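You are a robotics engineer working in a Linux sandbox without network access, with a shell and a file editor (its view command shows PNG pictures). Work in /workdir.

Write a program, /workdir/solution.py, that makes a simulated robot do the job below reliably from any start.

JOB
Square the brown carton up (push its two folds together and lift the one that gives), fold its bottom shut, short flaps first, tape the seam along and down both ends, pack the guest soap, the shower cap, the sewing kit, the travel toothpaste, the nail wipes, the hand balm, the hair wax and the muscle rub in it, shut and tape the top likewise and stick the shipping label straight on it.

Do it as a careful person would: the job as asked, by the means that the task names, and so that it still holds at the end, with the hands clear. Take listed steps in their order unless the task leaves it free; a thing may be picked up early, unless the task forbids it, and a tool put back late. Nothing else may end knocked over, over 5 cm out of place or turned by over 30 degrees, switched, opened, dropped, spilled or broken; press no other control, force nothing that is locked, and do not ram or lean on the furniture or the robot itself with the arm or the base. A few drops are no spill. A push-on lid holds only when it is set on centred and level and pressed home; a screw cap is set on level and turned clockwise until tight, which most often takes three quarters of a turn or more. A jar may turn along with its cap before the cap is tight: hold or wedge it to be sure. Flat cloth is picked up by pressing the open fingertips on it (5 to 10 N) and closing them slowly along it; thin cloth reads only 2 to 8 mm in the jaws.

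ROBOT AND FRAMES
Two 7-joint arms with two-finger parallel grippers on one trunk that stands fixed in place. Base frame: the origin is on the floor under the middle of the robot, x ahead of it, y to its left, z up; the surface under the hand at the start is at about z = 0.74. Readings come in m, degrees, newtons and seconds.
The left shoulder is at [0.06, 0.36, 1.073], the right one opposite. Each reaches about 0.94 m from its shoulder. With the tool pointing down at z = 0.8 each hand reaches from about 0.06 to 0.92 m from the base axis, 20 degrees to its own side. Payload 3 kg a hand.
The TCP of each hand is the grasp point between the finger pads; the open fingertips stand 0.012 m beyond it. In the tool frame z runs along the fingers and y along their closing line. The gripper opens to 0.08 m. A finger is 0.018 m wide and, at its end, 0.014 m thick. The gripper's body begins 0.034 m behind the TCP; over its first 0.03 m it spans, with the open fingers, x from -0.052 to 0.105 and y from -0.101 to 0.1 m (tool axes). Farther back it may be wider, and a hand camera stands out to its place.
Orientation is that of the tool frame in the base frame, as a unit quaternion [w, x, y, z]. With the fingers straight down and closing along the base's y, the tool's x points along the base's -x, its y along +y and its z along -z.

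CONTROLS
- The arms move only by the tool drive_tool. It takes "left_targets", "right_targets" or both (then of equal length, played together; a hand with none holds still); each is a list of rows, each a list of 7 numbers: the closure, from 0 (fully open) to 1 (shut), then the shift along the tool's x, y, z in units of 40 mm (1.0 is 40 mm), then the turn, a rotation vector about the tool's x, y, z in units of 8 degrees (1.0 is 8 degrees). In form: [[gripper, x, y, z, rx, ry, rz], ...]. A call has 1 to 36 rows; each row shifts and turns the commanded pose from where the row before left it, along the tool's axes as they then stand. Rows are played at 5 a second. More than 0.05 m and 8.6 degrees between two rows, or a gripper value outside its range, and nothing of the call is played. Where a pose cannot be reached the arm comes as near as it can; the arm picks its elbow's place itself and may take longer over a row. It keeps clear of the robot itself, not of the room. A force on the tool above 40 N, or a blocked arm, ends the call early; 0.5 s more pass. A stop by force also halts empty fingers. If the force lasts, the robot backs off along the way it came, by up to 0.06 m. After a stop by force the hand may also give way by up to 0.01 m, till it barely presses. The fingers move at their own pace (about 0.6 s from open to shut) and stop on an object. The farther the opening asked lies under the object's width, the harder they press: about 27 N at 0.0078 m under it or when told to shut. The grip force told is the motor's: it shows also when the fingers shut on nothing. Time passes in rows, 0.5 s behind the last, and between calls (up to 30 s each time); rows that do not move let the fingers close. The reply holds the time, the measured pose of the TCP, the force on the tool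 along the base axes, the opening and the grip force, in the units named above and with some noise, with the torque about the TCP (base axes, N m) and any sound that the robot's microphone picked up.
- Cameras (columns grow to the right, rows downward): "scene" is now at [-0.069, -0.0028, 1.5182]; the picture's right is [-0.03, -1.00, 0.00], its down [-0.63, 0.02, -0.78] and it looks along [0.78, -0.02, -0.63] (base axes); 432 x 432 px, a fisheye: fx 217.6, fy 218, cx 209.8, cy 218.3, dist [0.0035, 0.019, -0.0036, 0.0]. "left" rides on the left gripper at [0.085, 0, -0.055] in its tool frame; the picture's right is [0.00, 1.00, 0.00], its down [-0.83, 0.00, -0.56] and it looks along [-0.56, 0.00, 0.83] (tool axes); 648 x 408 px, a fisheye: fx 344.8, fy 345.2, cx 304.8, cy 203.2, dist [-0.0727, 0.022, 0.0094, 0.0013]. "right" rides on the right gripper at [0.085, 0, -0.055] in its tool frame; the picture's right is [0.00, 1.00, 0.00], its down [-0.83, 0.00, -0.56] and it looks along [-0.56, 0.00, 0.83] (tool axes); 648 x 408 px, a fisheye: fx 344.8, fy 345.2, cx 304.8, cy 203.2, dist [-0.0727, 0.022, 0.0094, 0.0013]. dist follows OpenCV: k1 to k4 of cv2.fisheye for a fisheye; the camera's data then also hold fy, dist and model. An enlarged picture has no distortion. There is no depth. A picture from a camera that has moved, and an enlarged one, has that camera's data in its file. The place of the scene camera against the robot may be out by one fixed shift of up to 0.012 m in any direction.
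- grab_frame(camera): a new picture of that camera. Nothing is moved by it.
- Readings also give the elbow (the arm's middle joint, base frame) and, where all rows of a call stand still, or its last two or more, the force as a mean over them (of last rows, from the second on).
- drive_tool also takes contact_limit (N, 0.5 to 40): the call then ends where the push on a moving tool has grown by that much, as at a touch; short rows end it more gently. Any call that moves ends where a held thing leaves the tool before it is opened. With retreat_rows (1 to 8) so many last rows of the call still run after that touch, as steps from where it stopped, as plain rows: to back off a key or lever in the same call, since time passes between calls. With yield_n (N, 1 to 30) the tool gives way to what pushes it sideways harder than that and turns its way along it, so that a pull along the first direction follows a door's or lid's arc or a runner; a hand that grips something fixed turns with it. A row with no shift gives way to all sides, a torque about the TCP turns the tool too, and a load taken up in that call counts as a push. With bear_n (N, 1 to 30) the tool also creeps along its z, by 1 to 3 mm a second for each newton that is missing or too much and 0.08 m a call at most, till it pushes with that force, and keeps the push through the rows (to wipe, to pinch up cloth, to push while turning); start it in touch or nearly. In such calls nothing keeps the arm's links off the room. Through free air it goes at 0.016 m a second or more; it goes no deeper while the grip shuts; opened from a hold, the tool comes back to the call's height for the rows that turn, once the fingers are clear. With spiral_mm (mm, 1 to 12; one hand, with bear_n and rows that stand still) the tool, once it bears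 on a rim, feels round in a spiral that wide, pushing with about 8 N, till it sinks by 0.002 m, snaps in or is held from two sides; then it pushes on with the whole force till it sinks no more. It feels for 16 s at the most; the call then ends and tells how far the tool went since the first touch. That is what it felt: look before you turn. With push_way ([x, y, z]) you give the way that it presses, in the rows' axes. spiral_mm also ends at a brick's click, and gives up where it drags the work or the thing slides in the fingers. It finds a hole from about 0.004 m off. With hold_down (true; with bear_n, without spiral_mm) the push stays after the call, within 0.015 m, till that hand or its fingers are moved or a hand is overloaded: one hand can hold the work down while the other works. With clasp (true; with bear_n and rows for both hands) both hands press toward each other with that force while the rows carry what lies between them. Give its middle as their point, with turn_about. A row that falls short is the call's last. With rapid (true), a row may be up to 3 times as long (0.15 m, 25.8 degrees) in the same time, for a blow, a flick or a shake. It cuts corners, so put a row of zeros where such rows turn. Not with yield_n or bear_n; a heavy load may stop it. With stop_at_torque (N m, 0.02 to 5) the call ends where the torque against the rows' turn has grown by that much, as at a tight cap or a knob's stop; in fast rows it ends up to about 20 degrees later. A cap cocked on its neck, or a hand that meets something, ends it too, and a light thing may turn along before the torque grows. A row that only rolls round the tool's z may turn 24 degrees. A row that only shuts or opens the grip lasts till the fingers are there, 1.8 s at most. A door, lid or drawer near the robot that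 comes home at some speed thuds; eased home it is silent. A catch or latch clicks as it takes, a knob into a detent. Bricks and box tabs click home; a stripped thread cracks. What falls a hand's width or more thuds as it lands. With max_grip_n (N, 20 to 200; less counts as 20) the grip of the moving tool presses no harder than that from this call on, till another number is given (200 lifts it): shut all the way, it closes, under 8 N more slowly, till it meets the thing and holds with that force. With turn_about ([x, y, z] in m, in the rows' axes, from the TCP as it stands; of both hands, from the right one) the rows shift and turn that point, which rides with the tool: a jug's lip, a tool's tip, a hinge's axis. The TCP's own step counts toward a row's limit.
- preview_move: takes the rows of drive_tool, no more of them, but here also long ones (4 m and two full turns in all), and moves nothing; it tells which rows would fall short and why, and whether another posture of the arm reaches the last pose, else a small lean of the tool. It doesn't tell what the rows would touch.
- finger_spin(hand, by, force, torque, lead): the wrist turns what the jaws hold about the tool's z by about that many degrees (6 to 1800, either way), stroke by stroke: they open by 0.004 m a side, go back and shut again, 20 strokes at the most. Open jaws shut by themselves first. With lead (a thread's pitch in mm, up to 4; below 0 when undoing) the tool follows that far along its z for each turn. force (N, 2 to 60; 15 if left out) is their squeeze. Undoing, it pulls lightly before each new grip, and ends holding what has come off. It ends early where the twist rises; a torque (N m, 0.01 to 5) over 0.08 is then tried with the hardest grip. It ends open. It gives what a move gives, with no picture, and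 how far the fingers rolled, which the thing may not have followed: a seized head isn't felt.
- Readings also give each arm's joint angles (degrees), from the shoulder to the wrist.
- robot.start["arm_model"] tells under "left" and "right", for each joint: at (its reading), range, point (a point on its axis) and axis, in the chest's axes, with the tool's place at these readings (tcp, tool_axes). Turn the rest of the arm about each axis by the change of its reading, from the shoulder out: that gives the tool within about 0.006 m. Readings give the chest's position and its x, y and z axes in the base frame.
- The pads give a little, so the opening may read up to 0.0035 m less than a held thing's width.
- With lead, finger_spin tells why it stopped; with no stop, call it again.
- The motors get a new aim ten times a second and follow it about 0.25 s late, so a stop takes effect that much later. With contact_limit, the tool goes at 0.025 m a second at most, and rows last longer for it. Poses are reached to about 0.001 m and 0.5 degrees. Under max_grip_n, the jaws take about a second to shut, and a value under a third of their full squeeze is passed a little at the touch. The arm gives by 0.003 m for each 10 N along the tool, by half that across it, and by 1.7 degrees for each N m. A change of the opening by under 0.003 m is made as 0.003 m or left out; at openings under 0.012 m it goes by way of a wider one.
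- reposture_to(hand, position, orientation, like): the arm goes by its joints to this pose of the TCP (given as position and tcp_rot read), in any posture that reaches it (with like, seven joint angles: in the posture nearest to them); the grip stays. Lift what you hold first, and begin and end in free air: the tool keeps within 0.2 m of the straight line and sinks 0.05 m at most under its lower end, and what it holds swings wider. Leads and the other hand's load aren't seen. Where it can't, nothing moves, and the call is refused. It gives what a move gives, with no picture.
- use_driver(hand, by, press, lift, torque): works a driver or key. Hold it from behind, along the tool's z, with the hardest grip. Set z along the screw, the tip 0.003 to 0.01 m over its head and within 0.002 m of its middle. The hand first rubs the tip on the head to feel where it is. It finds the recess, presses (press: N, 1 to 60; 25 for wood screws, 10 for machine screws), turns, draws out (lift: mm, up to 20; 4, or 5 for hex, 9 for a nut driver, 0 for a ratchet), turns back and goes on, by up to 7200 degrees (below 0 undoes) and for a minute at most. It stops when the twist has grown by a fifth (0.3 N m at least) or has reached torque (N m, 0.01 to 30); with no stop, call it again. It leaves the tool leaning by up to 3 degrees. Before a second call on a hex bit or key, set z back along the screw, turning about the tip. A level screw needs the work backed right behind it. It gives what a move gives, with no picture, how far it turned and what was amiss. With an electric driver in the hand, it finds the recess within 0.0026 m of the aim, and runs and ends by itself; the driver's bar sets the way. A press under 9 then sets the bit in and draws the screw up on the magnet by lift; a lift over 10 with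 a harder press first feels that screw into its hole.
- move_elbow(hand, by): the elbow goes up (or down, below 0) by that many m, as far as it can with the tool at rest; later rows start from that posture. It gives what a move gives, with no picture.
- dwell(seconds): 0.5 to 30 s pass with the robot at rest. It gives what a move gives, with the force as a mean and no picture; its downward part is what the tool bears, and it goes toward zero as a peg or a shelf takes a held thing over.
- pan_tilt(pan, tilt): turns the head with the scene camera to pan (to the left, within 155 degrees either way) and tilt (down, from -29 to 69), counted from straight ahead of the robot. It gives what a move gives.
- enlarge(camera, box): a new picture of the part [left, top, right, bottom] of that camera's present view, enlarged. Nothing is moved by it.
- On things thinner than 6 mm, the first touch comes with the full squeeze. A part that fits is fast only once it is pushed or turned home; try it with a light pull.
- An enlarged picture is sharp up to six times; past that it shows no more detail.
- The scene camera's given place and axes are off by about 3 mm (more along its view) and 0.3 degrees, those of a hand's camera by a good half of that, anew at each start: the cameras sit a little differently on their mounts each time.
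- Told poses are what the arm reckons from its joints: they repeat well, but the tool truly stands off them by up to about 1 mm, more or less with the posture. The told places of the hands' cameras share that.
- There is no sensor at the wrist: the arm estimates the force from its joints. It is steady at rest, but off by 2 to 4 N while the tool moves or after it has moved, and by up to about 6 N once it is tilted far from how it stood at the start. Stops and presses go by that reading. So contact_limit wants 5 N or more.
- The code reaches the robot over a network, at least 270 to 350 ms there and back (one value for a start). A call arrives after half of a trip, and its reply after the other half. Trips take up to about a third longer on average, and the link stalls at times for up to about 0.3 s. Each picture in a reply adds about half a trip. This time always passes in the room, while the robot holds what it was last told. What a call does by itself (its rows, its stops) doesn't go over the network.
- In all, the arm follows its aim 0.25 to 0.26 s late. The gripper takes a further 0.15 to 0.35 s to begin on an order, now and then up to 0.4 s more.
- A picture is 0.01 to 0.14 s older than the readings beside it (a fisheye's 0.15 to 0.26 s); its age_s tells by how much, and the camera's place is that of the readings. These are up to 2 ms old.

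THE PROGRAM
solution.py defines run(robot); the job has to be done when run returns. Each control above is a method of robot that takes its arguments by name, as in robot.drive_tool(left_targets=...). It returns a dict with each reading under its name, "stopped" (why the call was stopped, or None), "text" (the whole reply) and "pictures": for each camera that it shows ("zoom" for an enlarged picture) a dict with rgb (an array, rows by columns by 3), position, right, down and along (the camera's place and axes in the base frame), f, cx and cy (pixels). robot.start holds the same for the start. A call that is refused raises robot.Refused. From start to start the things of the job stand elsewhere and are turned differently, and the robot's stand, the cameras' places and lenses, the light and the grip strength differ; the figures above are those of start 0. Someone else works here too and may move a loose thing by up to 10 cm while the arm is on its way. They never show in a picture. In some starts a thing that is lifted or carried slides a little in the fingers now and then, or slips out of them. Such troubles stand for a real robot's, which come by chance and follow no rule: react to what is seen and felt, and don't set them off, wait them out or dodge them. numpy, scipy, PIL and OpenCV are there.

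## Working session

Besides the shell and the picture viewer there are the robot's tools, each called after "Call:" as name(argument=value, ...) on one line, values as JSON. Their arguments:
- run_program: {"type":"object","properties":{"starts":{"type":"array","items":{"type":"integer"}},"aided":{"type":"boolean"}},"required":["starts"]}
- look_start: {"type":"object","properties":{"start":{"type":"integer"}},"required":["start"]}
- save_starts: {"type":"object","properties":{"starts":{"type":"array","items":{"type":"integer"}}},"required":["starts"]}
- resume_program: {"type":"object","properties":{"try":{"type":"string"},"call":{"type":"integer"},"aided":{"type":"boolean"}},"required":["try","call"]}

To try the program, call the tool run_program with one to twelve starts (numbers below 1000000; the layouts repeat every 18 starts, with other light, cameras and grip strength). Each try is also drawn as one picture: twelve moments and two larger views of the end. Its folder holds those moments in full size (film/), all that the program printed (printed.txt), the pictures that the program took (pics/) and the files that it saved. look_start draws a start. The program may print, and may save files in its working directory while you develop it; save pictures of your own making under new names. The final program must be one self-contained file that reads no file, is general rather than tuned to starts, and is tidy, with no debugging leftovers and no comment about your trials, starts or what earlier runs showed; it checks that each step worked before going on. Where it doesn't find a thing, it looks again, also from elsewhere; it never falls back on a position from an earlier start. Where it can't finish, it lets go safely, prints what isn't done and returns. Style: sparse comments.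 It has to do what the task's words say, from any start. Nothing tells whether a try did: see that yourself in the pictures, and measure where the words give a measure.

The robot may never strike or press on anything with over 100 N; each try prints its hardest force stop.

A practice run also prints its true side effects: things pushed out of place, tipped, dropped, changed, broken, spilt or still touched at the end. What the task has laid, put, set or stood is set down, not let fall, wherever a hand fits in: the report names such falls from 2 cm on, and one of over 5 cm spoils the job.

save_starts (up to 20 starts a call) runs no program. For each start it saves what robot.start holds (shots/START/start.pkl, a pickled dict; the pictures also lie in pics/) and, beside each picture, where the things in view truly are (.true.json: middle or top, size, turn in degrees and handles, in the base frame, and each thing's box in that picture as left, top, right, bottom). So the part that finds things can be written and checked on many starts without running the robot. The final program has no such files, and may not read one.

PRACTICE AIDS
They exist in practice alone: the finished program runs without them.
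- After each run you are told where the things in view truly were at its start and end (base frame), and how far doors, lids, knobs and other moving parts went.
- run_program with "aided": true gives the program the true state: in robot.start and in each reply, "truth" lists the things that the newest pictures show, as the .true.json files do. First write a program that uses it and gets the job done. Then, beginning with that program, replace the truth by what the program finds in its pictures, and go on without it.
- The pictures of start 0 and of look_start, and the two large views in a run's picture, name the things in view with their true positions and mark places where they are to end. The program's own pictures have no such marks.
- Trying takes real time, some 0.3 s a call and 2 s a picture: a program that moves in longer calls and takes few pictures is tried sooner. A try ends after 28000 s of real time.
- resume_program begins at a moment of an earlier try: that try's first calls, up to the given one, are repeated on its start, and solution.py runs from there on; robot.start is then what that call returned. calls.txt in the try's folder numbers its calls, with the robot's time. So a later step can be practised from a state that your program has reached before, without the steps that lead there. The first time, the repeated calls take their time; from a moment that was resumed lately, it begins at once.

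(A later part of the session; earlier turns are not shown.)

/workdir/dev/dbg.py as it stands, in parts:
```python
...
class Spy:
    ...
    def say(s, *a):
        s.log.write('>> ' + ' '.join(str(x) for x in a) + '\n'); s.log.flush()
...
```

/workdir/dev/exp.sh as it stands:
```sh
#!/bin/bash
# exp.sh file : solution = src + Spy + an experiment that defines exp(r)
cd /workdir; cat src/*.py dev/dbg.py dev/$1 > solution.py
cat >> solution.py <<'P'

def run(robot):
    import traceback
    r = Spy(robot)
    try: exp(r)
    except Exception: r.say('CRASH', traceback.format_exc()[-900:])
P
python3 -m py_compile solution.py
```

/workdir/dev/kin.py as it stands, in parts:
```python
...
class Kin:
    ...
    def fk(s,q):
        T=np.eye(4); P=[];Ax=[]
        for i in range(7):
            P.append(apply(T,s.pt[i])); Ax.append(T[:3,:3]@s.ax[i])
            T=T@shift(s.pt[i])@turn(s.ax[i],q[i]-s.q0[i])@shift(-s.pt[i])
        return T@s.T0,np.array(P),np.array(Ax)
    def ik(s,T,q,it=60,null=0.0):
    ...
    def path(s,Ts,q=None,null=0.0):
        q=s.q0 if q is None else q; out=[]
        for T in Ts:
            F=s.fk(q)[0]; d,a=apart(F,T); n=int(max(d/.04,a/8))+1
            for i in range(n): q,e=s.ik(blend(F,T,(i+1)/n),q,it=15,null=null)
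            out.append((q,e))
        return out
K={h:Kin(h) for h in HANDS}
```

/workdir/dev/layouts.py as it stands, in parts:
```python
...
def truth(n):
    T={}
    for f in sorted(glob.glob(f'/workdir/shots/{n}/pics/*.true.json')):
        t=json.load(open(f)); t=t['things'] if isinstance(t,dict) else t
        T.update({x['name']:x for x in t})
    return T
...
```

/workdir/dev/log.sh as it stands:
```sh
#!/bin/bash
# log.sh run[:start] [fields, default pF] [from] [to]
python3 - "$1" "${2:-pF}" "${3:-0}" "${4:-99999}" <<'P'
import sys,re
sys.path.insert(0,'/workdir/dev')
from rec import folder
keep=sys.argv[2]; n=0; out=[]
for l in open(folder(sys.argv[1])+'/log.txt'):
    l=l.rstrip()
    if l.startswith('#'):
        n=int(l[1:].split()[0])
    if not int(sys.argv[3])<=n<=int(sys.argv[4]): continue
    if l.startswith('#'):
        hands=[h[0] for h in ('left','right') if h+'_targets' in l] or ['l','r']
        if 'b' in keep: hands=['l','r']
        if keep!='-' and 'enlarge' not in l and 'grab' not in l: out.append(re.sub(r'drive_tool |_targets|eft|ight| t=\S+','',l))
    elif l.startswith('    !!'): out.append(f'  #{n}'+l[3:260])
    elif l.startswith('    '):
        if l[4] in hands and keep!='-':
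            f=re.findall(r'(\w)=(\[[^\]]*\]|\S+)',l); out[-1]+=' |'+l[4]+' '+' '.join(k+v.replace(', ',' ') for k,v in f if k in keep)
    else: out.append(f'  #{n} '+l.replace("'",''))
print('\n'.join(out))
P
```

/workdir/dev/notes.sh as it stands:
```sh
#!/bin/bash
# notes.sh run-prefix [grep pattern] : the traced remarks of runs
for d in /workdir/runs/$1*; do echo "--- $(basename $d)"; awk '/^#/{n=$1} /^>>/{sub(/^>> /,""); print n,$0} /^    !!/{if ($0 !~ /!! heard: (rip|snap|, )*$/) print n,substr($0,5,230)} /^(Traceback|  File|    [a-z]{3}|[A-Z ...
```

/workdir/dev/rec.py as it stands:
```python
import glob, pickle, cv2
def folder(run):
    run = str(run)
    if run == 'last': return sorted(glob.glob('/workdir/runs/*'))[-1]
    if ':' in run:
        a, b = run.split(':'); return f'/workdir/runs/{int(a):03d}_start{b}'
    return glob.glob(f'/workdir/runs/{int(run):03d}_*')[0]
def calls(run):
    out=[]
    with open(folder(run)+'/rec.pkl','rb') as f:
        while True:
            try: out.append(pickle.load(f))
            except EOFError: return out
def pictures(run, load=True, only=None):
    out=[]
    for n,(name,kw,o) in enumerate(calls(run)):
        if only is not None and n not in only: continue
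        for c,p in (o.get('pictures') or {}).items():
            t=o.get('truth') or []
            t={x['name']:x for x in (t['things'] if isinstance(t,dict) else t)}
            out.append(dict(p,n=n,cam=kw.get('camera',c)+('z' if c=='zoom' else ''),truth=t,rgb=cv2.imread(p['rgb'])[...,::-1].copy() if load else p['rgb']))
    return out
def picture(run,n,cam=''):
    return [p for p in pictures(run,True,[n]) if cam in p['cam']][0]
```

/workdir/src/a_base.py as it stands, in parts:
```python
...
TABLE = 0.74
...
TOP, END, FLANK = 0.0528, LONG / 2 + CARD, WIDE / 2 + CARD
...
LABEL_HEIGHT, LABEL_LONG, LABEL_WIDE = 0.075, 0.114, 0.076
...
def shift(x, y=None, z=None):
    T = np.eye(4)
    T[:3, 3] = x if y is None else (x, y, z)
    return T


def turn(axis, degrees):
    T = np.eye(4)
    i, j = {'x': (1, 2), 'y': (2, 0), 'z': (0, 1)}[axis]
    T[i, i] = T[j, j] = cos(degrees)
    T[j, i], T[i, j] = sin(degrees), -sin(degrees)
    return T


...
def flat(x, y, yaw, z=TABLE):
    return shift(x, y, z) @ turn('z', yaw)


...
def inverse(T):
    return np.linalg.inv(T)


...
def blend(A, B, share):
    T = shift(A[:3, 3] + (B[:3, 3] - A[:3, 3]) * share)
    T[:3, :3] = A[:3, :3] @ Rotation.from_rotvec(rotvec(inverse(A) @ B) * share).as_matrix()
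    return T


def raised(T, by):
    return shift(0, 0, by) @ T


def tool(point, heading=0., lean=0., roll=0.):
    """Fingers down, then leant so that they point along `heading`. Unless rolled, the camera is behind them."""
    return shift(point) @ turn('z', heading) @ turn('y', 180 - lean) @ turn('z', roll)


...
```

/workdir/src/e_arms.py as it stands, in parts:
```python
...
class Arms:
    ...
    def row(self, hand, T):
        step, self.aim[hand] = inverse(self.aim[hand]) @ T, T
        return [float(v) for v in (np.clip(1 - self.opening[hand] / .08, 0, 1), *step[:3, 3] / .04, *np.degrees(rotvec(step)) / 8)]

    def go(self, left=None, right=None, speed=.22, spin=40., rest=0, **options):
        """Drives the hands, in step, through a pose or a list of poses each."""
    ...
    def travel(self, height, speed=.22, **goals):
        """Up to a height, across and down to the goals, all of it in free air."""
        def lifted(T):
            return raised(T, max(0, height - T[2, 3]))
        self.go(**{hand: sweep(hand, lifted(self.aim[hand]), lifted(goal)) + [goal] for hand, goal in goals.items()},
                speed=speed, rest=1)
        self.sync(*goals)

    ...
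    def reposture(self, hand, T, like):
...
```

```bash
cd /workdir; cat dev/kin.py | head -70; dev/notes.sh 050_start36 | tail -12 | cut -c1-400; dev/log.sh 050:36 pq 351 365 | cut -c1-220; python3 - <<'P'
import sys; sys.path.insert(0,'dev')
import layouts
for n in range(18):
    T=layouts.truth(n); l=T.get('shipping label'); g=T.get('red tape gun')
    print(n, l and (l['centre'], l['yaw']), g and g['centre'])
P
```

```text
import sys; sys.path.insert(0,'/workdir/dev')
from core import *
import pickle
M=pickle.load(open('/workdir/shots/0/start.pkl','rb'))['arm_model']
CH=shift(0,0,1.073)
class Kin:
    def __init__(s,h):
        m=M[h]; s.q0=np.array(m['at']); s.rng=np.array(m['range']); s.pt=np.array(m['point'])+[0,0,1.073]; s.ax=unit(np.array(m['axis']))
        s.T0=shift(np.array(m['tcp'])+[0,0,1.073]); s.T0[:3,:3]=Rotation.from_matrix(np.array(m['tool_axes']).T).as_matrix()
    def fk(s,q):
        T=np.eye(4); P=[];Ax=[]
        for i in range(7):
            P.append(apply(T,s.pt[i])); Ax.append(T[:3,:3]@s.ax[i])
            T=T@shift(s.pt[i])@turn(s.ax[i],q[i]-s.q0[i])@shift(-s.pt[i])
        return T@s.T0,np.array(P),np.array(Ax)
    def ik(s,T,q,it=60,null=0.0):
        q=np.array(q,float); mid=s.rng.mean(1); half=(s.rng[:,1]-s.rng[:,0])/2
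        for _ in range(it):
            F,P,Ax=s.fk(q); e=np.r_[T[:3,3]-F[:3,3],0.3*rotvec(T@inverse(F))]
            J=np.vstack([np.cross(Ax,F[:3,3]-P).T,0.3*Ax.T]); Jp=J.T@np.linalg.inv(J@J.T+1e-4*np.eye(6))
            dq=np.degrees(Jp@e)-null*(np.eye(7)-Jp@J)@(((q-mid)/half)**5*20)
            q=np.clip(q+dq*min(1,10/(np.abs(dq).max()+1e-9)),s.rng[:,0],s.rng[:,1])
            if np.linalg.norm(e)<1e-4 and not null: break
        return q,apart(s.fk(q)[0],T)
    def path(s,Ts,q=None,null=0.0):
        q=s.q0 if q is None else q; out=[]
        for T in Ts:
            F=s.fk(q)[0]; d,a=apart(F,T); n=int(max(d/.04,a/8))+1
            for i in range(n): q,e=s.ik(blend(F,T,(i+1)/n),q,it=15,null=null)
            out.append((q,e))
        return out
K={h:Kin(h) for h in HANDS}
#363 == stick_label t=873.9
#365 TROUBLE in stick_label the label is not where it was
TROUBLE in stick_label the label is not where it was
#365 == let_go t=878.9
#367 == look_again t=881.9
#370 carton [ 0.6422 -0.0013] 1.2 (-0.3 -0.7 0.2) z=0.792 [90. 90. 90. 88.] true {f: 90, b: 90, l: 90}
#370 == stick_label t=885.6
#372 TROUBLE in stick_label the label is not where it was
TROUBLE in stick_label the label is not where it was
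#372 == let_go t=890.6
#374 END t= 893.6
END t= 893.6
#351 l=14 r=14 |l p[0.551 0.3496 1.0015] q[-94.4 31.9 99.8 133.0 -37.8 59.0 28.6] |r p[0.7411 -0.5547 0.953] q[-23.0 28.9 7.3 100.1 1.2 38.0 -17.5]
#353 reposture_to hand=r position=[0.7057904294885967, -0.5537845755448998, 0.9537455209842753] like=[-30, 45, 15, 100, 135, 20, -65] orientation=[0.33142290251802153, 0.6233158239875406, 0.6253589651568983, 0.3325092599
#354 r=6 |r p[0.7144 -0.5527 0.8488] q[-36.4 38.0 21.4 104.5 146.9 15.0 -79.6]
#355 r=6 |r p[0.7471 -0.5532 0.8257] q[-33.1 45.1 19.9 95.5 145.6 12.9 -78.5]
#356 r=4 |r p[0.7494 -0.5531 0.8318] q[-33.2 44.5 19.9 95.9 145.8 13.8 -78.7]
#357 r=14 |r p[0.7173 -0.5545 0.9456] q[-42.9 29.4 31.1 105.4 135.5 5.7 -66.4]
  #357 >> TROUBLE in stick_label it found no way there; nothing moved
  #357 >> == let_go t=866.2
#359 l=1 r=1 |l p[0.5508 0.3497 1.0111] q[-95.4 32.3 101.5 132.3 -37.3 60.4 28.5] |r p[0.7174 -0.5544 0.9557] q[-45.2 29.2 34.0 105.1 134.8 4.2 -66.3]
#360 l=2 r=2 |l p[0.5506 0.3499 1.0108] q[-95.6 32.3 101.6 132.5 -37.4 60.4 28.5] |r p[0.7179 -0.5544 1.0001] q[-52.3 27.1 43.8 105.4 124.8 -1.0 -56.6]
  #360 >> == look_again t=869.0
#361 l=18 r=18 |l p[0.5151 0.2204 1.0502] q[-90.1 29.8 112.9 132.3 -30.6 64.1 40.5] |r p[0.5134 -0.2201 1.0501] q[-9.9 -12.4 26.2 134.4 6.2 56.7 12.4]
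  #363 >> carton [ 0.6422 -0.001 ] 1.2 (-0.3 -0.5 0.2) z=0.792 [90. 90. 90. 88.] true {f: 90, b: 90, l: 90}
  #363 >> == stick_label t=873.9
#364 l=14 r=14 |l p[0.5493 0.3493 0.9995] q[-94.2 32.7 99.6 133.2 -38.1 59.1 29.1] |r p[0.7436 -0.5528 0.9523] q[-27.3 29.7 12.4 99.6 -2.9 38.1 -15.3]
  #365 >> TROUBLE in stick_label the label is not where it was
  #365 >> == let_go t=878.9
0 ([0.795, -0.555, 0.815], -90.0) None
1 ([0.772, -0.654, 0.815], -67.0) None
2 ([0.769, -0.518, 0.815], -89.0) None
3 ([0.795, -0.505, 0.815], -90.0) None
4 ([0.903, -0.519, 0.815], -80.0) None
5 ([0.795, -0.505, 0.815], -90.0) None
6 ([0.795, -0.505, 0.815], -90.0) None
7 ([0.795, -0.505, 0.815], -90.0) None
8 ([0.795, -0.455, 0.815], -90.0) [0.719, -0.321, 0.769]
9 ([0.9, -0.568, 0.815], -89.0) None
10 ([0.795, -0.605, 0.815], -90.0) None
11 ([0.84, -0.482, 0.815], -96.0) None
12 ([0.904, -0.571, 0.815], -95.0) None
13 ([0.835, -0.527, 0.815], -102.0) [0.709, -0.359, 0.769]
14 ([0.677, -0.53, 0.815], -75.0) None
15 ([0.795, -0.555, 0.815], -90.0) None
16 ([0.698, -0.535, 0.815], -98.0) [0.709, -0.387, 0.769]
17 ([0.795, -0.455, 0.815], -90.0) None
```

```bash
cd /workdir; dev/log.sh 050:36 pFMwg 354 358 | cut -c1-220; cat > /tmp/k1.py <<'P'
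import sys; sys.path.insert(0,'/workdir/dev')
from kin import *
import layouts
np.set_printoptions(precision=0,suppress=True,linewidth=200)
def tl(p,h=0,l=0,r=0):
    return shift(p)@turn('z',h)@turn('y',180-l)@turn('z',r)
k=K['right']
for n in (0,1,2,4,8,9,10,11,12,13,14,16):
    l=layouts.truth(n)['shipping label']; L=shift(l['centre'])@turn('z',l['yaw']+90)
    P=L@tl((-.031,0,.001),0,56,-90)@shift(0,0,-.02)
    out=[]
    for q3 in (-30,0,30):
        q,e=k.ik(P,[-15-q3*.7,40,q3,95,-20,-15,-90],it=200)
        out.append(f"{q} {e[0]*1e3:.0f} {e[1]:.0f}")
    print(n,' | '.join(out))
P
python3 /tmp/k1.py
```

```text
#354 r=6 |r p[0.7144 -0.5527 0.8488] F[0.3 0.6 -0.6] M[-0.12 0.15 0.2] w0.0496 g0.0
#355 r=6 |r p[0.7471 -0.5532 0.8257] F[-0.5 0.9 0.6] M[-0.33 0.28 0.07] w0.0496 g0.0
#356 r=4 |r p[0.7494 -0.5531 0.8318] F[2.3 0.2 11.1] M[-0.04 -0.06 0.2] w0.0004 g27.9
#357 r=14 |r p[0.7173 -0.5545 0.9456] F[1.9 0.8 0.2] M[-0.08 0.21 0.01] w0.0004 g27.7
  #357 >> TROUBLE in stick_label it found no way there; nothing moved
  #357 >> == let_go t=866.2
0 [-38.  53.  18. 109. -25. -33. -96.] 1 0 | [-39.  53.  18. 110. -25. -33. -97.] 1 0 | [-39.  54.  19. 110. -24. -33. -98.] 0 0
1 [ -89.   96.   72.   95.  -62.   21. -132.] 0 0 | [ -89.   94.   70.   96.  -59.   20. -134.] 0 0 | [ -88.   92.   69.   96.  -56.   18. -135.] 0 0
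2 [ -48.   54.   34.  119.   -9.  -33. -120.] 12 3 | [ -49.   55.   35.  119.   -9.  -33. -121.] 12 3 | [ -50.   55.   36.  119.   -7.  -33. -124.] 11 3
4 [-46.  74.  37.  78. -55. -10. -88.] 0 0 | [-45.  73.  37.  81. -46. -10. -97.] 0 0 | [ -45.   72.   38.   82.  -39.  -11. -104.] 0 0
8 [ -29.   51.   21.  116.   -5.  -33. -109.] 23 6 | [ -30.   52.   23.  116.   -4.  -33. -110.] 22 6 | [ -32.   52.   25.  116.   -2.  -33. -113.] 22 6
9 [-37.  68.  21.  78. -43. -17. -81.] 0 0 | [-38.  68.  24.  80. -35. -16. -90.] 0 0 | [-39.  68.  26.  82. -29. -16. -99.] 0 0
10 [-36.  55.   8. 101. -44. -33. -76.] 0 0 | [-42.  56.  16. 103. -39. -30. -86.] 0 0 | [-48.  57.  24. 105. -32. -28. -98.] 0 0
11 [ -9.  53.  -3. 105.  -9. -33. -83.] 6 1 | [-11.  53.   1. 105.  -7. -33. -88.] 5 1 | [-16.  53.   7. 105.  -2. -33. -96.] 4 1
12 [-25.  65.   8.  80. -30. -20. -77.] 0 0 | [-27.  65.  12.  81. -23. -20. -86.] 0 0 | [-29.  65.  16.  82. -17. -20. -95.] 0 0
13 [ -5.  54. -11. 104.  -8. -33. -76.] 5 1 | [ -8.  54.  -6. 104.  -4. -33. -83.] 4 1 | [-14.  54.   3. 104.   1. -33. -93.] 3 1
14 [ -65.   52.   31.  127.  -51.  -33. -103.] 0 0 | [ -65.   52.   31.  127.  -51.  -33. -103.] 0 0 | [ -65.   52.   31.  127.  -51.  -33. -103.] 0 0
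16 [ -45.   47.   27.  133.   -4.  -33. -113.] 63 16 | [ -47.   47.   30.  134.   -3.  -33. -116.] 63 16 | [ -49.   48.   32.  134.   -1.  -33. -118.] 63 16
```

```bash
cd /workdir; cat > /tmp/k2.py <<'P'
import sys; sys.path.insert(0,'/workdir/dev')
from kin import *
import layouts
np.set_printoptions(precision=0,suppress=True,linewidth=200)
def tl(p,h=0,l=0,r=0):
    return shift(p)@turn('z',h)@turn('y',180-l)@turn('z',r)
k=K['right']
def dev(qa,qb):
    P=np.array([k.fk(qa+(qb-qa)*s)[0][:3,3] for s in np.linspace(0,1,21)]); a,b=P[0],P[-1]
    t=np.clip((P-a)@(b-a)/((b-a)@(b-a)+1e-9),0,1); d=np.linalg.norm(P-a-t[:,None]*(b-a),axis=1)
    return f"dev {d.max():.3f} sink {min(a[2],b[2])-P[:,2].min():.3f}"
qa=np.array([-43,29,31,105,135,6,-66.]); print(k.fk(qa)[0][:3,3]*1000)
for p,h,like in (((.6,-.25,1.02),170,[10,10,10,115,0,55,-150]),((.6,-.45,1.05),170,[-10,10,10,115,0,55,-150]),((.6,-.45,1.05),90,[-10,10,10,115,0,55,-110]),((.6,-.45,1.05),30,[-10,10,10,115,0,55,-50]),((.6,-.45,1.1),30,[-10,10,10,115,0,55,-50]),((.55,-.35,1.1),30,[-10,10,10,115,0,55,-50]),((.6,-.45,1.0),0,[-10,10,10,115,0,55,-10])):
    qb,e=k.ik(tl(p,h),like,it=200); print(p,h,qb,dev(qa,qb))
qa,_=k.ik(tl((.6,-.25,1.02),170),[10,10,10,115,0,55,-150],it=200)
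for cx,cy,cyaw in ((.645,0,0),(.668,0,-9),(.645,.02,0)):
    T=shift(cx,cy,.74+.1056)@turn('z',cyaw)@shift(0,-.036,0)@tl((-.011,0,.14),0,55,90)
    qb,e=k.ik(T,[40,35,-5,115,-114,32,-117],it=200); print(qb,dev(qa,qb))
    for q,e in k.path([blend(k.fk(qa)[0],T,s) for s in (.25,.5,.75,1)],qa): print('  ',q,round(e[0],3),round(e[1],1))
P
python3 /tmp/k2.py; dev/log.sh 046 pq | grep -A1 -B1 repos | cut -c1-260
```

```text
[ 721. -558.  954.]
(0.6, -0.25, 1.02) 170 [   5.    4.    7.  122.   -1.   54. -158.] dev 0.106 sink 0.000
(0.6, -0.45, 1.05) 170 [ -16.    1.    7.  120.   -0.   59. -179.] dev 0.102 sink 0.000
(0.6, -0.45, 1.05) 90 [-14.   1.   5. 120.  -0.  59. -99.] dev 0.102 sink 0.000
(0.6, -0.45, 1.05) 30 [-14.   1.   5. 120.  -0.  59. -39.] dev 0.102 sink 0.000
(0.6, -0.45, 1.1) 30 [-15.  -1.   5. 116.   0.  66. -40.] dev 0.115 sink 0.000
(0.55, -0.35, 1.1) 30 [ -9. -11.  10. 127.   2.  64. -31.] dev 0.126 sink 0.000
(0.6, -0.45, 1.0) 0 [-15.   5.   5. 124.  -1.  52.  -9.] dev 0.086 sink 0.000
[  38.   16.   -9.  118. -101.   23. -147.] dev 0.052 sink 0.000
   [  10.    5.   10.  125.  -20.   44. -160.] 0.0 0.0
   [  14.    7.   11.  126.  -45.   36. -158.] 0.0 0.0
   [  18.   11.   10.  124.  -73.   30. -154.] 0.0 0.0
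   [  22.   16.    9.  119. -103.   27. -149.] 0.0 0.0
[  39.   19.   -7.  115.  -90.   31. -151.] dev 0.040 sink 0.000
   [  10.    6.   10.  122.  -20.   47. -158.] 0.0 0.0
   [  15.    9.   11.  122.  -43.   41. -156.] 0.0 0.0
   [  20.   14.   10.  119.  -68.   37. -153.] 0.0 0.0
   [  24.   19.    9.  115.  -93.   35. -152.] 0.0 0.0
[  39.   18.   -8.  117.  -99.   24. -149.] dev 0.051 sink 0.000
   [  10.    5.   10.  124.  -20.   45. -160.] 0.0 0.0
   [  15.    8.   11.  125.  -45.   37. -158.] 0.0 0.0
   [  19.   12.   10.  122.  -73.   32. -154.] 0.0 0.0
   [  23.   18.    9.  117. -101.   28. -150.] 0.0 0.0
#237 l=13 r=13 |l p[0.5509 0.3479 0.9994] q[-104.2 15.1 106.9 134.5 -18.2 51.5 15.3] |r p[0.6829 -0.3557 0.9183] q[-25.1 25.9 27.3 110.1 -15.6 47.7 7.8]
#238 reposture_to hand=r position=[0.7105399638525347, -0.455, 0.9527455209842753] orientation=[np.float64(0.3319665256201494), np.float64(0.624338230342886), np.float64(0.6243382303428862), np.float64(0.33196652562014933)] like=[-30, 45, 15, 100, 135, 20, -65
  #239 >> {front T: 90.3, left wall: 87.6, front B: 90.1, back T: 90.2} {carton: ([0.652, 0.09, 0.792], 1.0, 90)}
--
  #250 >> {name: shipping label, centre: [0.753, -0.455, 0.913], size: [0.076, 0.114, 0.0], yaw: -90.0, tilt: 47, foot_top_z: [0.874, 0.952]}
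#251 reposture_to hand=r position=[0.6, -0.25, 1.02] orientation=[np.float64(0.0), np.float64(0.9961946980917454), np.float64(-0.08715574274765812), np.float64(0.0)] like=[10, 10, 10, 115, 0, 55, -150] |l p[0.5507 0.348 0.9993] q[-104.1 15.2 106.8 134.5 -18.3 
#252 reposture_to hand=r position=[0.6436299619850219, -0.023186493496440207, 0.9856] orientation=[np.float64(0.3236438807940441), np.float64(0.6217141105089451), np.float64(0.6326608751689915), np.float64(0.32934240578620844)] like=[40, 35, -5, 115, -114, 32,
#253 l=13 |l p[0.6626 0.1375 0.8855] q[-55.5 80.2 73.2 112.7 -30.9 34.5 -72.6]
```

```bash
cd /workdir; cat > dev/x7.py <<'P'
def exp(r):
    a=Arms(r); a.opening['right']=.05
    a.travel(.98,left=tool((.55,.35,1)))
    place=flat(.645,0,0,TABLE+TOP)@shift(0,-.036,TOP)
    laying=lambda slope,x,z: place@tool((x,0,z),0,90-slope,90)
    q=lambda: np.round(a.now['right_joint angles']).astype(int).tolist()
    def tr(what,f):
        try: f(); return f'{what} {q()}'
        except Trouble as e: return f'{what} FAIL {str(e)[:40]} {q()}'
    def preview(poses):
        keep=a.aim['right']; rows=[a.row('right',T) for T in poses]; a.aim['right']=keep
        return r._r.preview_move(right_targets=rows)['text'][:150]
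    for n,x,y,yaw in ((0,.795,-.555,0),(1,.772,-.654,23),(4,.903,-.519,10),(8,.795,-.455,0),(11,.84,-.482,-6),(12,.904,-.571,-5),(13,.835,-.527,-12),(14,.677,-.53,15),(16,.698,-.535,-8)):
        label=flat(x,y,yaw)
        pinching=lambda back,h=0,lean=56: raised(label,LABEL_HEIGHT+.001)@tool((-.031,0,0),h,lean,90)@shift(0,0,-.0175-back)
        out=[]
        out.append(tr('hover',lambda:a.travel(.98,right=label@tool((-.05,0,LABEL_HEIGHT+.14),0,14))))
        out.append(tr('cart-in',lambda:a.go(right=[raised(pinching(.05,h,l),.1) for h,l in ((45,10),(30,30),(25,56),(0,56))][0:0]+[label@tool((-.05,0,LABEL_HEIGHT+.14),-45,0)]+[raised(pinching(.05,h,l),.1) for h,l in ((10,10),(25,30),(25,56),(0,56))])))
        out.append(preview([pinching(.04),pinching(0)]))
        out.append(tr('repo-in',lambda:a.reposture('right',raised(pinching(.05),.1),[-30,45,15,100,135,20,-65])))
        out.append(preview([pinching(.04),pinching(0)]))
        out.append(tr('lift',lambda:a.go(right=label@shift(-.03,0,.12)@inverse(label)@pinching(0))))
        p=a.aim['right'][:3,3]
        out.append(tr('cart-out',lambda:a.go(right=[tool(p,yaw+25,56,90),tool((.65,p[1],1.),yaw+25,30,90),tool((.6,-.4,1.02),-70)])))
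        out.append(tr('roll',lambda:a.travel(0,right=tool((.6,-.3,1.02),150))))
        out.append(tr('lay',lambda:a.go(right=laying(35,-.011,.14))))
        out.append(preview([laying(35,-.011,.085),laying(50,-.035,.038),laying(58,-.038,.022),laying(58,-.08,.025)]))
        out.append(tr('back',lambda:a.go(right=tool((.6,-.3,1.02),150))))
        out.append(tr('home',lambda:a.reposture('right',tool((.55,-.3,1.05)),[17,-15,1,127,0,67,18])))
        r.say(n,' | '.join(out))
P
dev/exp.sh x7.py
```

```text
(no output)
```

Call:
run_program(starts=[36], aided=true)

```text
start 36: the program ran to its end; ended at 317 s after 109 calls; force stops 0; side effects: none; picture: runs/060_start36/film.png
truly, at the start (base frame, m): brown carton middle [0.705, -0.065, 0.742], turned -90.0 degrees; guest soap middle [0.743, 0.089, 0.753], turned -78.0 degrees; brown carton inside top [0.66, -0.065, 0.818], turned -90.0 degrees; shower cap middle [0.892, 0.056, 0.752], turned -82.0 degrees; sewing kit middle [0.665, 0.206, 0.751], turned -174.0 degrees; travel toothpaste middle [0.646, 0.279, 0.753], turned -151.0 degrees; nail wipes middle [0.892, 0.207, 0.755], turned -92.0 degrees; hand balm middle [0.542, 0.24, 0.758], turned 175.0 degrees; hair wax middle [0.739, 0.333, 0.758], turned 73.0 degrees; muscle rub middle [0.878, -0.027, 0.758], turned 172.0 degrees; shipping label middle [0.795, -0.555, 0.815], turned -90.0 degrees; brown carton back bottom flap middle [0.616, -0.215, 0.751], turned to 0.0 degrees (shut 90.0, open 0.0); brown carton back wall middle [0.705, -0.215, 0.751], turned to 178.0 degrees (shut 90.0, open 0.0); brown carton front bottom flap middle [0.616, -0.065, 0.742], turned to 0.0 degrees (shut 90.0, open 0.0); red tape gun middle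 [0.719, -0.421, 0.769], turned 2.0 degrees; brown carton left bottom flap middle [0.62, -0.03, 0.748], turned to 0.0 degrees (shut 90.0, open 0.0)
truly, at the end (base frame, m): brown carton middle [0.705, -0.065, 0.742], turned -90.0 degrees; guest soap middle [0.743, 0.089, 0.753], turned -78.0 degrees; brown carton inside top [0.66, -0.065, 0.818], turned -90.0 degrees; shower cap middle [0.892, 0.056, 0.752], turned -82.0 degrees; sewing kit middle [0.665, 0.206, 0.751], turned -174.0 degrees; travel toothpaste middle [0.646, 0.279, 0.753], turned -151.0 degrees; nail wipes middle [0.892, 0.207, 0.755], turned -92.0 degrees; hand balm middle [0.542, 0.24, 0.758], turned 175.0 degrees; hair wax middle [0.739, 0.333, 0.758], turned 73.0 degrees; muscle rub middle [0.878, -0.027, 0.758], turned 172.0 degrees; shipping label middle [0.795, -0.555, 0.815], turned -90.0 degrees; brown carton back bottom flap middle [0.616, -0.215, 0.751], turned to 0.0 degrees (shut 90.0, open 0.0); brown carton back wall middle [0.705, -0.215, 0.751], turned to 178.0 degrees (shut 90.0, open 0.0); red tape gun middle [0.719, -0.421, 0.769], turned 2.0 degrees; brown carton front bottom flap middle [0.616, -0.065, 0.742], turned to 0.0 degrees (shut 90.0, open 0.0); brown carton back top flap middle [0.794, -0.215, 0.751], turned to 0.0 degrees (shut 90.0, open 0.0)
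truly, parts that move: brown carton back bottom flap turns from 90 (shut) to 0 (open) degrees: 0 at the start, 0 to 0 on the way, 0 at the end; brown carton back wall turns from 90 (shut) to 0 (open) degrees: 178 at the start, 178 to 178 on the way, 178 at the end; brown carton front bottom flap turns from 90 (shut) to 0 (open) degrees: 0 at the start, 0 to 0 on the way, 0 at the end; brown carton left bottom flap turns from 90 (shut) to 0 (open) degrees: 0 at the start, 0 to 0 on the way, 0 at the end; brown carton back top flap turns from 90 (shut) to 0 (open) degrees: 0 at the start, 0 to 0 on the way, 0 at the end; brown carton left wall turns from 90 (shut) to 0 (open) degrees: 2 at the start, 2 to 2 on the way, 2 at the end; brown carton left top flap turns from 90 (shut) to 0 (open) degrees: 0 at the start, 0 to 0 on the way, 0 at the end; brown carton front top flap turns from 90 (shut) to 0 (open) degrees: 0 at the start, 0 to 0 on the way, 0 at the end
```

```bash
cd /workdir; dev/notes.sh 060 | sed 's/, / /g; s/Nothing was moved[^|]*//g' | cut -c1-900
```

```text
--- 060_start36
#10 0 hover [-13 29 -4 99 9 38 -23] | cart-in [-25 23 11 111 129 13 -52] | every row is in reach | repo-in [-30 24 17 110 130 11 -55] | every row is in reach | lift [-29 26 16 107 130 10 -55] | cart-out [-13 2 9 124 0 54 66] | roll [-10 3 16 123 -1 54 -143] | lay [6 18 26 119 -106 31 -149] | every row is in reach | back [-12 2 19 124 -1 54 -143] | home [12 -8 -5 131 -1 57 7]
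#19 1 hover [-15 36 -15 87 25 51 -64] | cart-in [-27 30 -8 104 85 48 -30] | every row is in reach | repo-in [-13 32 -26 104 92 55 -30] | every row is in reach | lift [-12 34 -25 102 92 53 -30] | cart-out [36 3 -41 124 2 54 65] | roll [31 3 -25 123 1 54 -144] | lay [45 17 -16 118 -101 21 -147] | every row is in reach | back [26 2 -20 124 1 54 -145] | home [16 -8 -9 131 -2 57 8]
#21 !! right hand out of reach approached as far as the arm can: row 6 (row 6: the arm is stretched; short by 0.001 m and 8.0 degrees)
#28 4 hover [-7 50 -9 64 15 54 -30] | cart-in FAIL a pose is out of reach [-8 69 -14 26 14 83 13] | every row is in reach | repo-in [-22 38 14 92 95 13 -25] | every row is in reach | lift [-22 40 14 89 94 12 -23] | cart-out [-4 2 0 124 0 54 66] | roll [-2 3 8 123 -1 54 -143] | lay [17 16 15 119 -103 28 -150] | every row is in reach | back [-2 2 8 123 0 55 -143] | home [14 -8 -7 131 -1 57 8]
#37 8 hover [2 26 -11 105 11 36 -15] | cart-in [-3 20 -3 113 149 12 -62] | every row is in reach | repo-in [-3 20 -3 113 149 12 -62] | every row is in reach | lift [-5 23 -2 110 152 10 -65] | cart-out [-3 2 -1 124 0 54 66] | roll [-1 3 8 123 -1 54 -143] | lay [17 17 14 119 -104 28 -150] | every row is in reach | back [-1 2 8 123 0 54 -144] | home [13 -8 -6 131 -1 57 8]
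#46 11 hover [1 34 -12 92 11 41 -10] | cart-in [0 28 -7 101 156 6 -63] | every row is in reach | repo-in [2 29 -9 101 153 6 -60] | every row is in reach | lift [5 32 -12 98 150 6 -56] | cart-out [5 2 -9 124 0 54 66] | roll [6 2 1 123 0 54 -144] | lay [23 16 8 119 -103 27 -149] | every row is in reach | back [5 2 2 123 0 54 -144] | home [11 -8 -4 131 -1 57 8]
#48 !! right hand out of reach approached as far as the arm can: row 5 (row 5: the arm is stretched; short by 0.002 m and 8.0 degrees)
#55 12 hover [-8 52 -11 60 14 54 -16] | cart-in FAIL a pose is out of reach [-10 68 -16 29 14 79 18] | every row is in reach | repo-in [-28 44 23 80 121 -5 -48] | every row is in reach | lift [-28 47 26 77 118 -7 -46] | cart-out [-17 2 13 124 0 54 66] | roll [-13 2 19 123 -1 54 -143] | lay [3 18 30 119 -106 32 -151] | every row is in reach | back [-16 2 23 124 -1 54 -143] | home [15 -8 -8 131 -2 57 8]
#64 13 hover [-1 35 -13 91 11 42 -7] | cart-in [2 30 -13 99 165 4 -68] | every row is in reach | repo-in [8 30 -18 100 158 5 -58] | every row is in reach | lift [9 33 -20 97 151 5 -50] | cart-out [12 2 -16 124 0 55 65] | roll [12 2 -5 124 0 54 -144] | lay [28 16 2 119 -103 25 -148] | every row is in reach | back [10 2 -3 124 0 54 -144] | home [13 -8 -6 131 -1 57 8]
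#73 14 hover [-2 13 -17 124 20 33 -49] | cart-in [-7 8 -18 136 109 35 -45] | every row is in reach | repo-in [-42 8 19 135 108 31 -47] | every row is in reach | lift [-42 10 19 133 108 30 -47] | cart-out [-18 2 13 124 -1 54 67] | roll [-13 3 20 123 -1 54 -143] | lay [2 18 30 119 -106 32 -150] | every row is in reach | back [-17 3 24 124 -2 54 -142] | home [10 -8 -3 131 -1 57 7]
#82 16 hover [1 14 -17 123 13 30 -18] | cart-in [-2 9 -13 130 155 16 -68] | every row is in reach | repo-in [2 10 -17 130 154 16 -67] | every row is in reach | lift [2 12 -17 128 154 18 -66] | cart-out [13 2 -18 124 1 54 65] | roll [13 2 -7 124 0 54 -144] | lay [35 16 -5 118 -102 24 -148] | every row is in reach | back [16 2 -10 124 1 54 -144] | home [12 -8 -5 131 -1 57 8]
```

```bash
cd /workdir; ls runs/050_start36; grep -ril "fall" runs/05*/*.txt runs/04*/*.txt 2>/dev/null | head; dev/notes.sh 050 "thud|TROUBLE|left the tool|slid" | cut -c1-170 | head -60
```

```text
calls.txt
film
film.png
log.txt
p
pics
printed.txt
rec.pkl
solution.py
--- 050_start36
#63 == slide_flat t=143.4
#259 !! heard: thud | stopped in row 9 (left hand): the held thing left the tool; the commanded pose is now the measured one
#259 TROUBLE in put_in stopped in row 9 (left hand): the held thing left the tool; the commanded pose is now the measured one
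TROUBLE in put_in stopped in row 9 (left hand): the held thing left the tool; the commanded pose is now the measured one
#357 TROUBLE in stick_label it found no way there; nothing moved
TROUBLE in stick_label it found no way there; nothing moved
#365 TROUBLE in stick_label the label is not where it was
TROUBLE in stick_label the label is not where it was
#372 TROUBLE in stick_label the label is not where it was
TROUBLE in stick_label the label is not where it was
--- 050_start37
#31 !! stopped in row 4 (left hand): the held thing left the tool; the commanded pose is now the measured one
#31 TROUBLE in make_room stopped in row 4 (left hand): the held thing left the tool; the commanded pose is now the measured one
TROUBLE in make_room stopped in row 4 (left hand): the held thing left the tool; the commanded pose is now the measured one
#54 TROUBLE in approach the hand balm is not where it was
TROUBLE in approach the hand balm is not where it was
#111 == slide_flat t=212.9
#128 TROUBLE in approach the sewing kit is not where it was
TROUBLE in approach the sewing kit is not where it was
#161 TROUBLE in bend_open a pose is out of reach
TROUBLE in bend_open a pose is out of reach
#174 TROUBLE in bend_open a pose is out of reach
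TROUBLE in bend_open a pose is out of reach
#187 TROUBLE in bend_open a pose is out of reach
TROUBLE in bend_open a pose is out of reach
--- 050_start38
#45 == slide_flat t=95.5
#141 TROUBLE in tape the tape does not hold the flaps
TROUBLE in tape the tape does not hold the flaps
#363 TROUBLE in tape the tape does not hold the flaps
TROUBLE in tape the tape does not hold the flaps
#371 TROUBLE in shut_top stopped in row 5 (left hand): the force on the tool passed its limit at 51 N (the readings are from after the stop); the commanded pose is now th
TROUBLE in shut_top stopped in row 5 (left hand): the force on the tool passed its limit at 51 N (the readings are from after the stop); the commanded pose is now the mea
#380 TROUBLE in shut_top stopped in row 4 (left hand): the force on the tool passed its limit at 51 N (the readings are from after the stop); the commanded pose is now th
TROUBLE in shut_top stopped in row 4 (left hand): the force on the tool passed its limit at 51 N (the readings are from after the stop); the commanded pose is now the mea
#389 TROUBLE in shut_top stopped in row 4 (left hand): the force on the tool passed its limit at 59 N (the readings are from after the stop); the commanded pose is now th
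TROUBLE in shut_top stopped in row 4 (left hand): the force on the tool passed its limit at 59 N (the readings are from after the stop); the commanded pose is now the mea
--- 050_start50
#43 == slide_flat t=89.1
#168 TROUBLE in tape the tape does not hold the flaps
TROUBLE in tape the tape does not hold the flaps
#217 TROUBLE in tape the tape does not hold the flaps
TROUBLE in tape the tape does not hold the flaps
#268 TROUBLE in tape the tape does not hold the flaps
TROUBLE in tape the tape does not hold the flaps
#317 TROUBLE in tape the tape does not hold the flaps
TROUBLE in tape the tape does not hold the flaps
```

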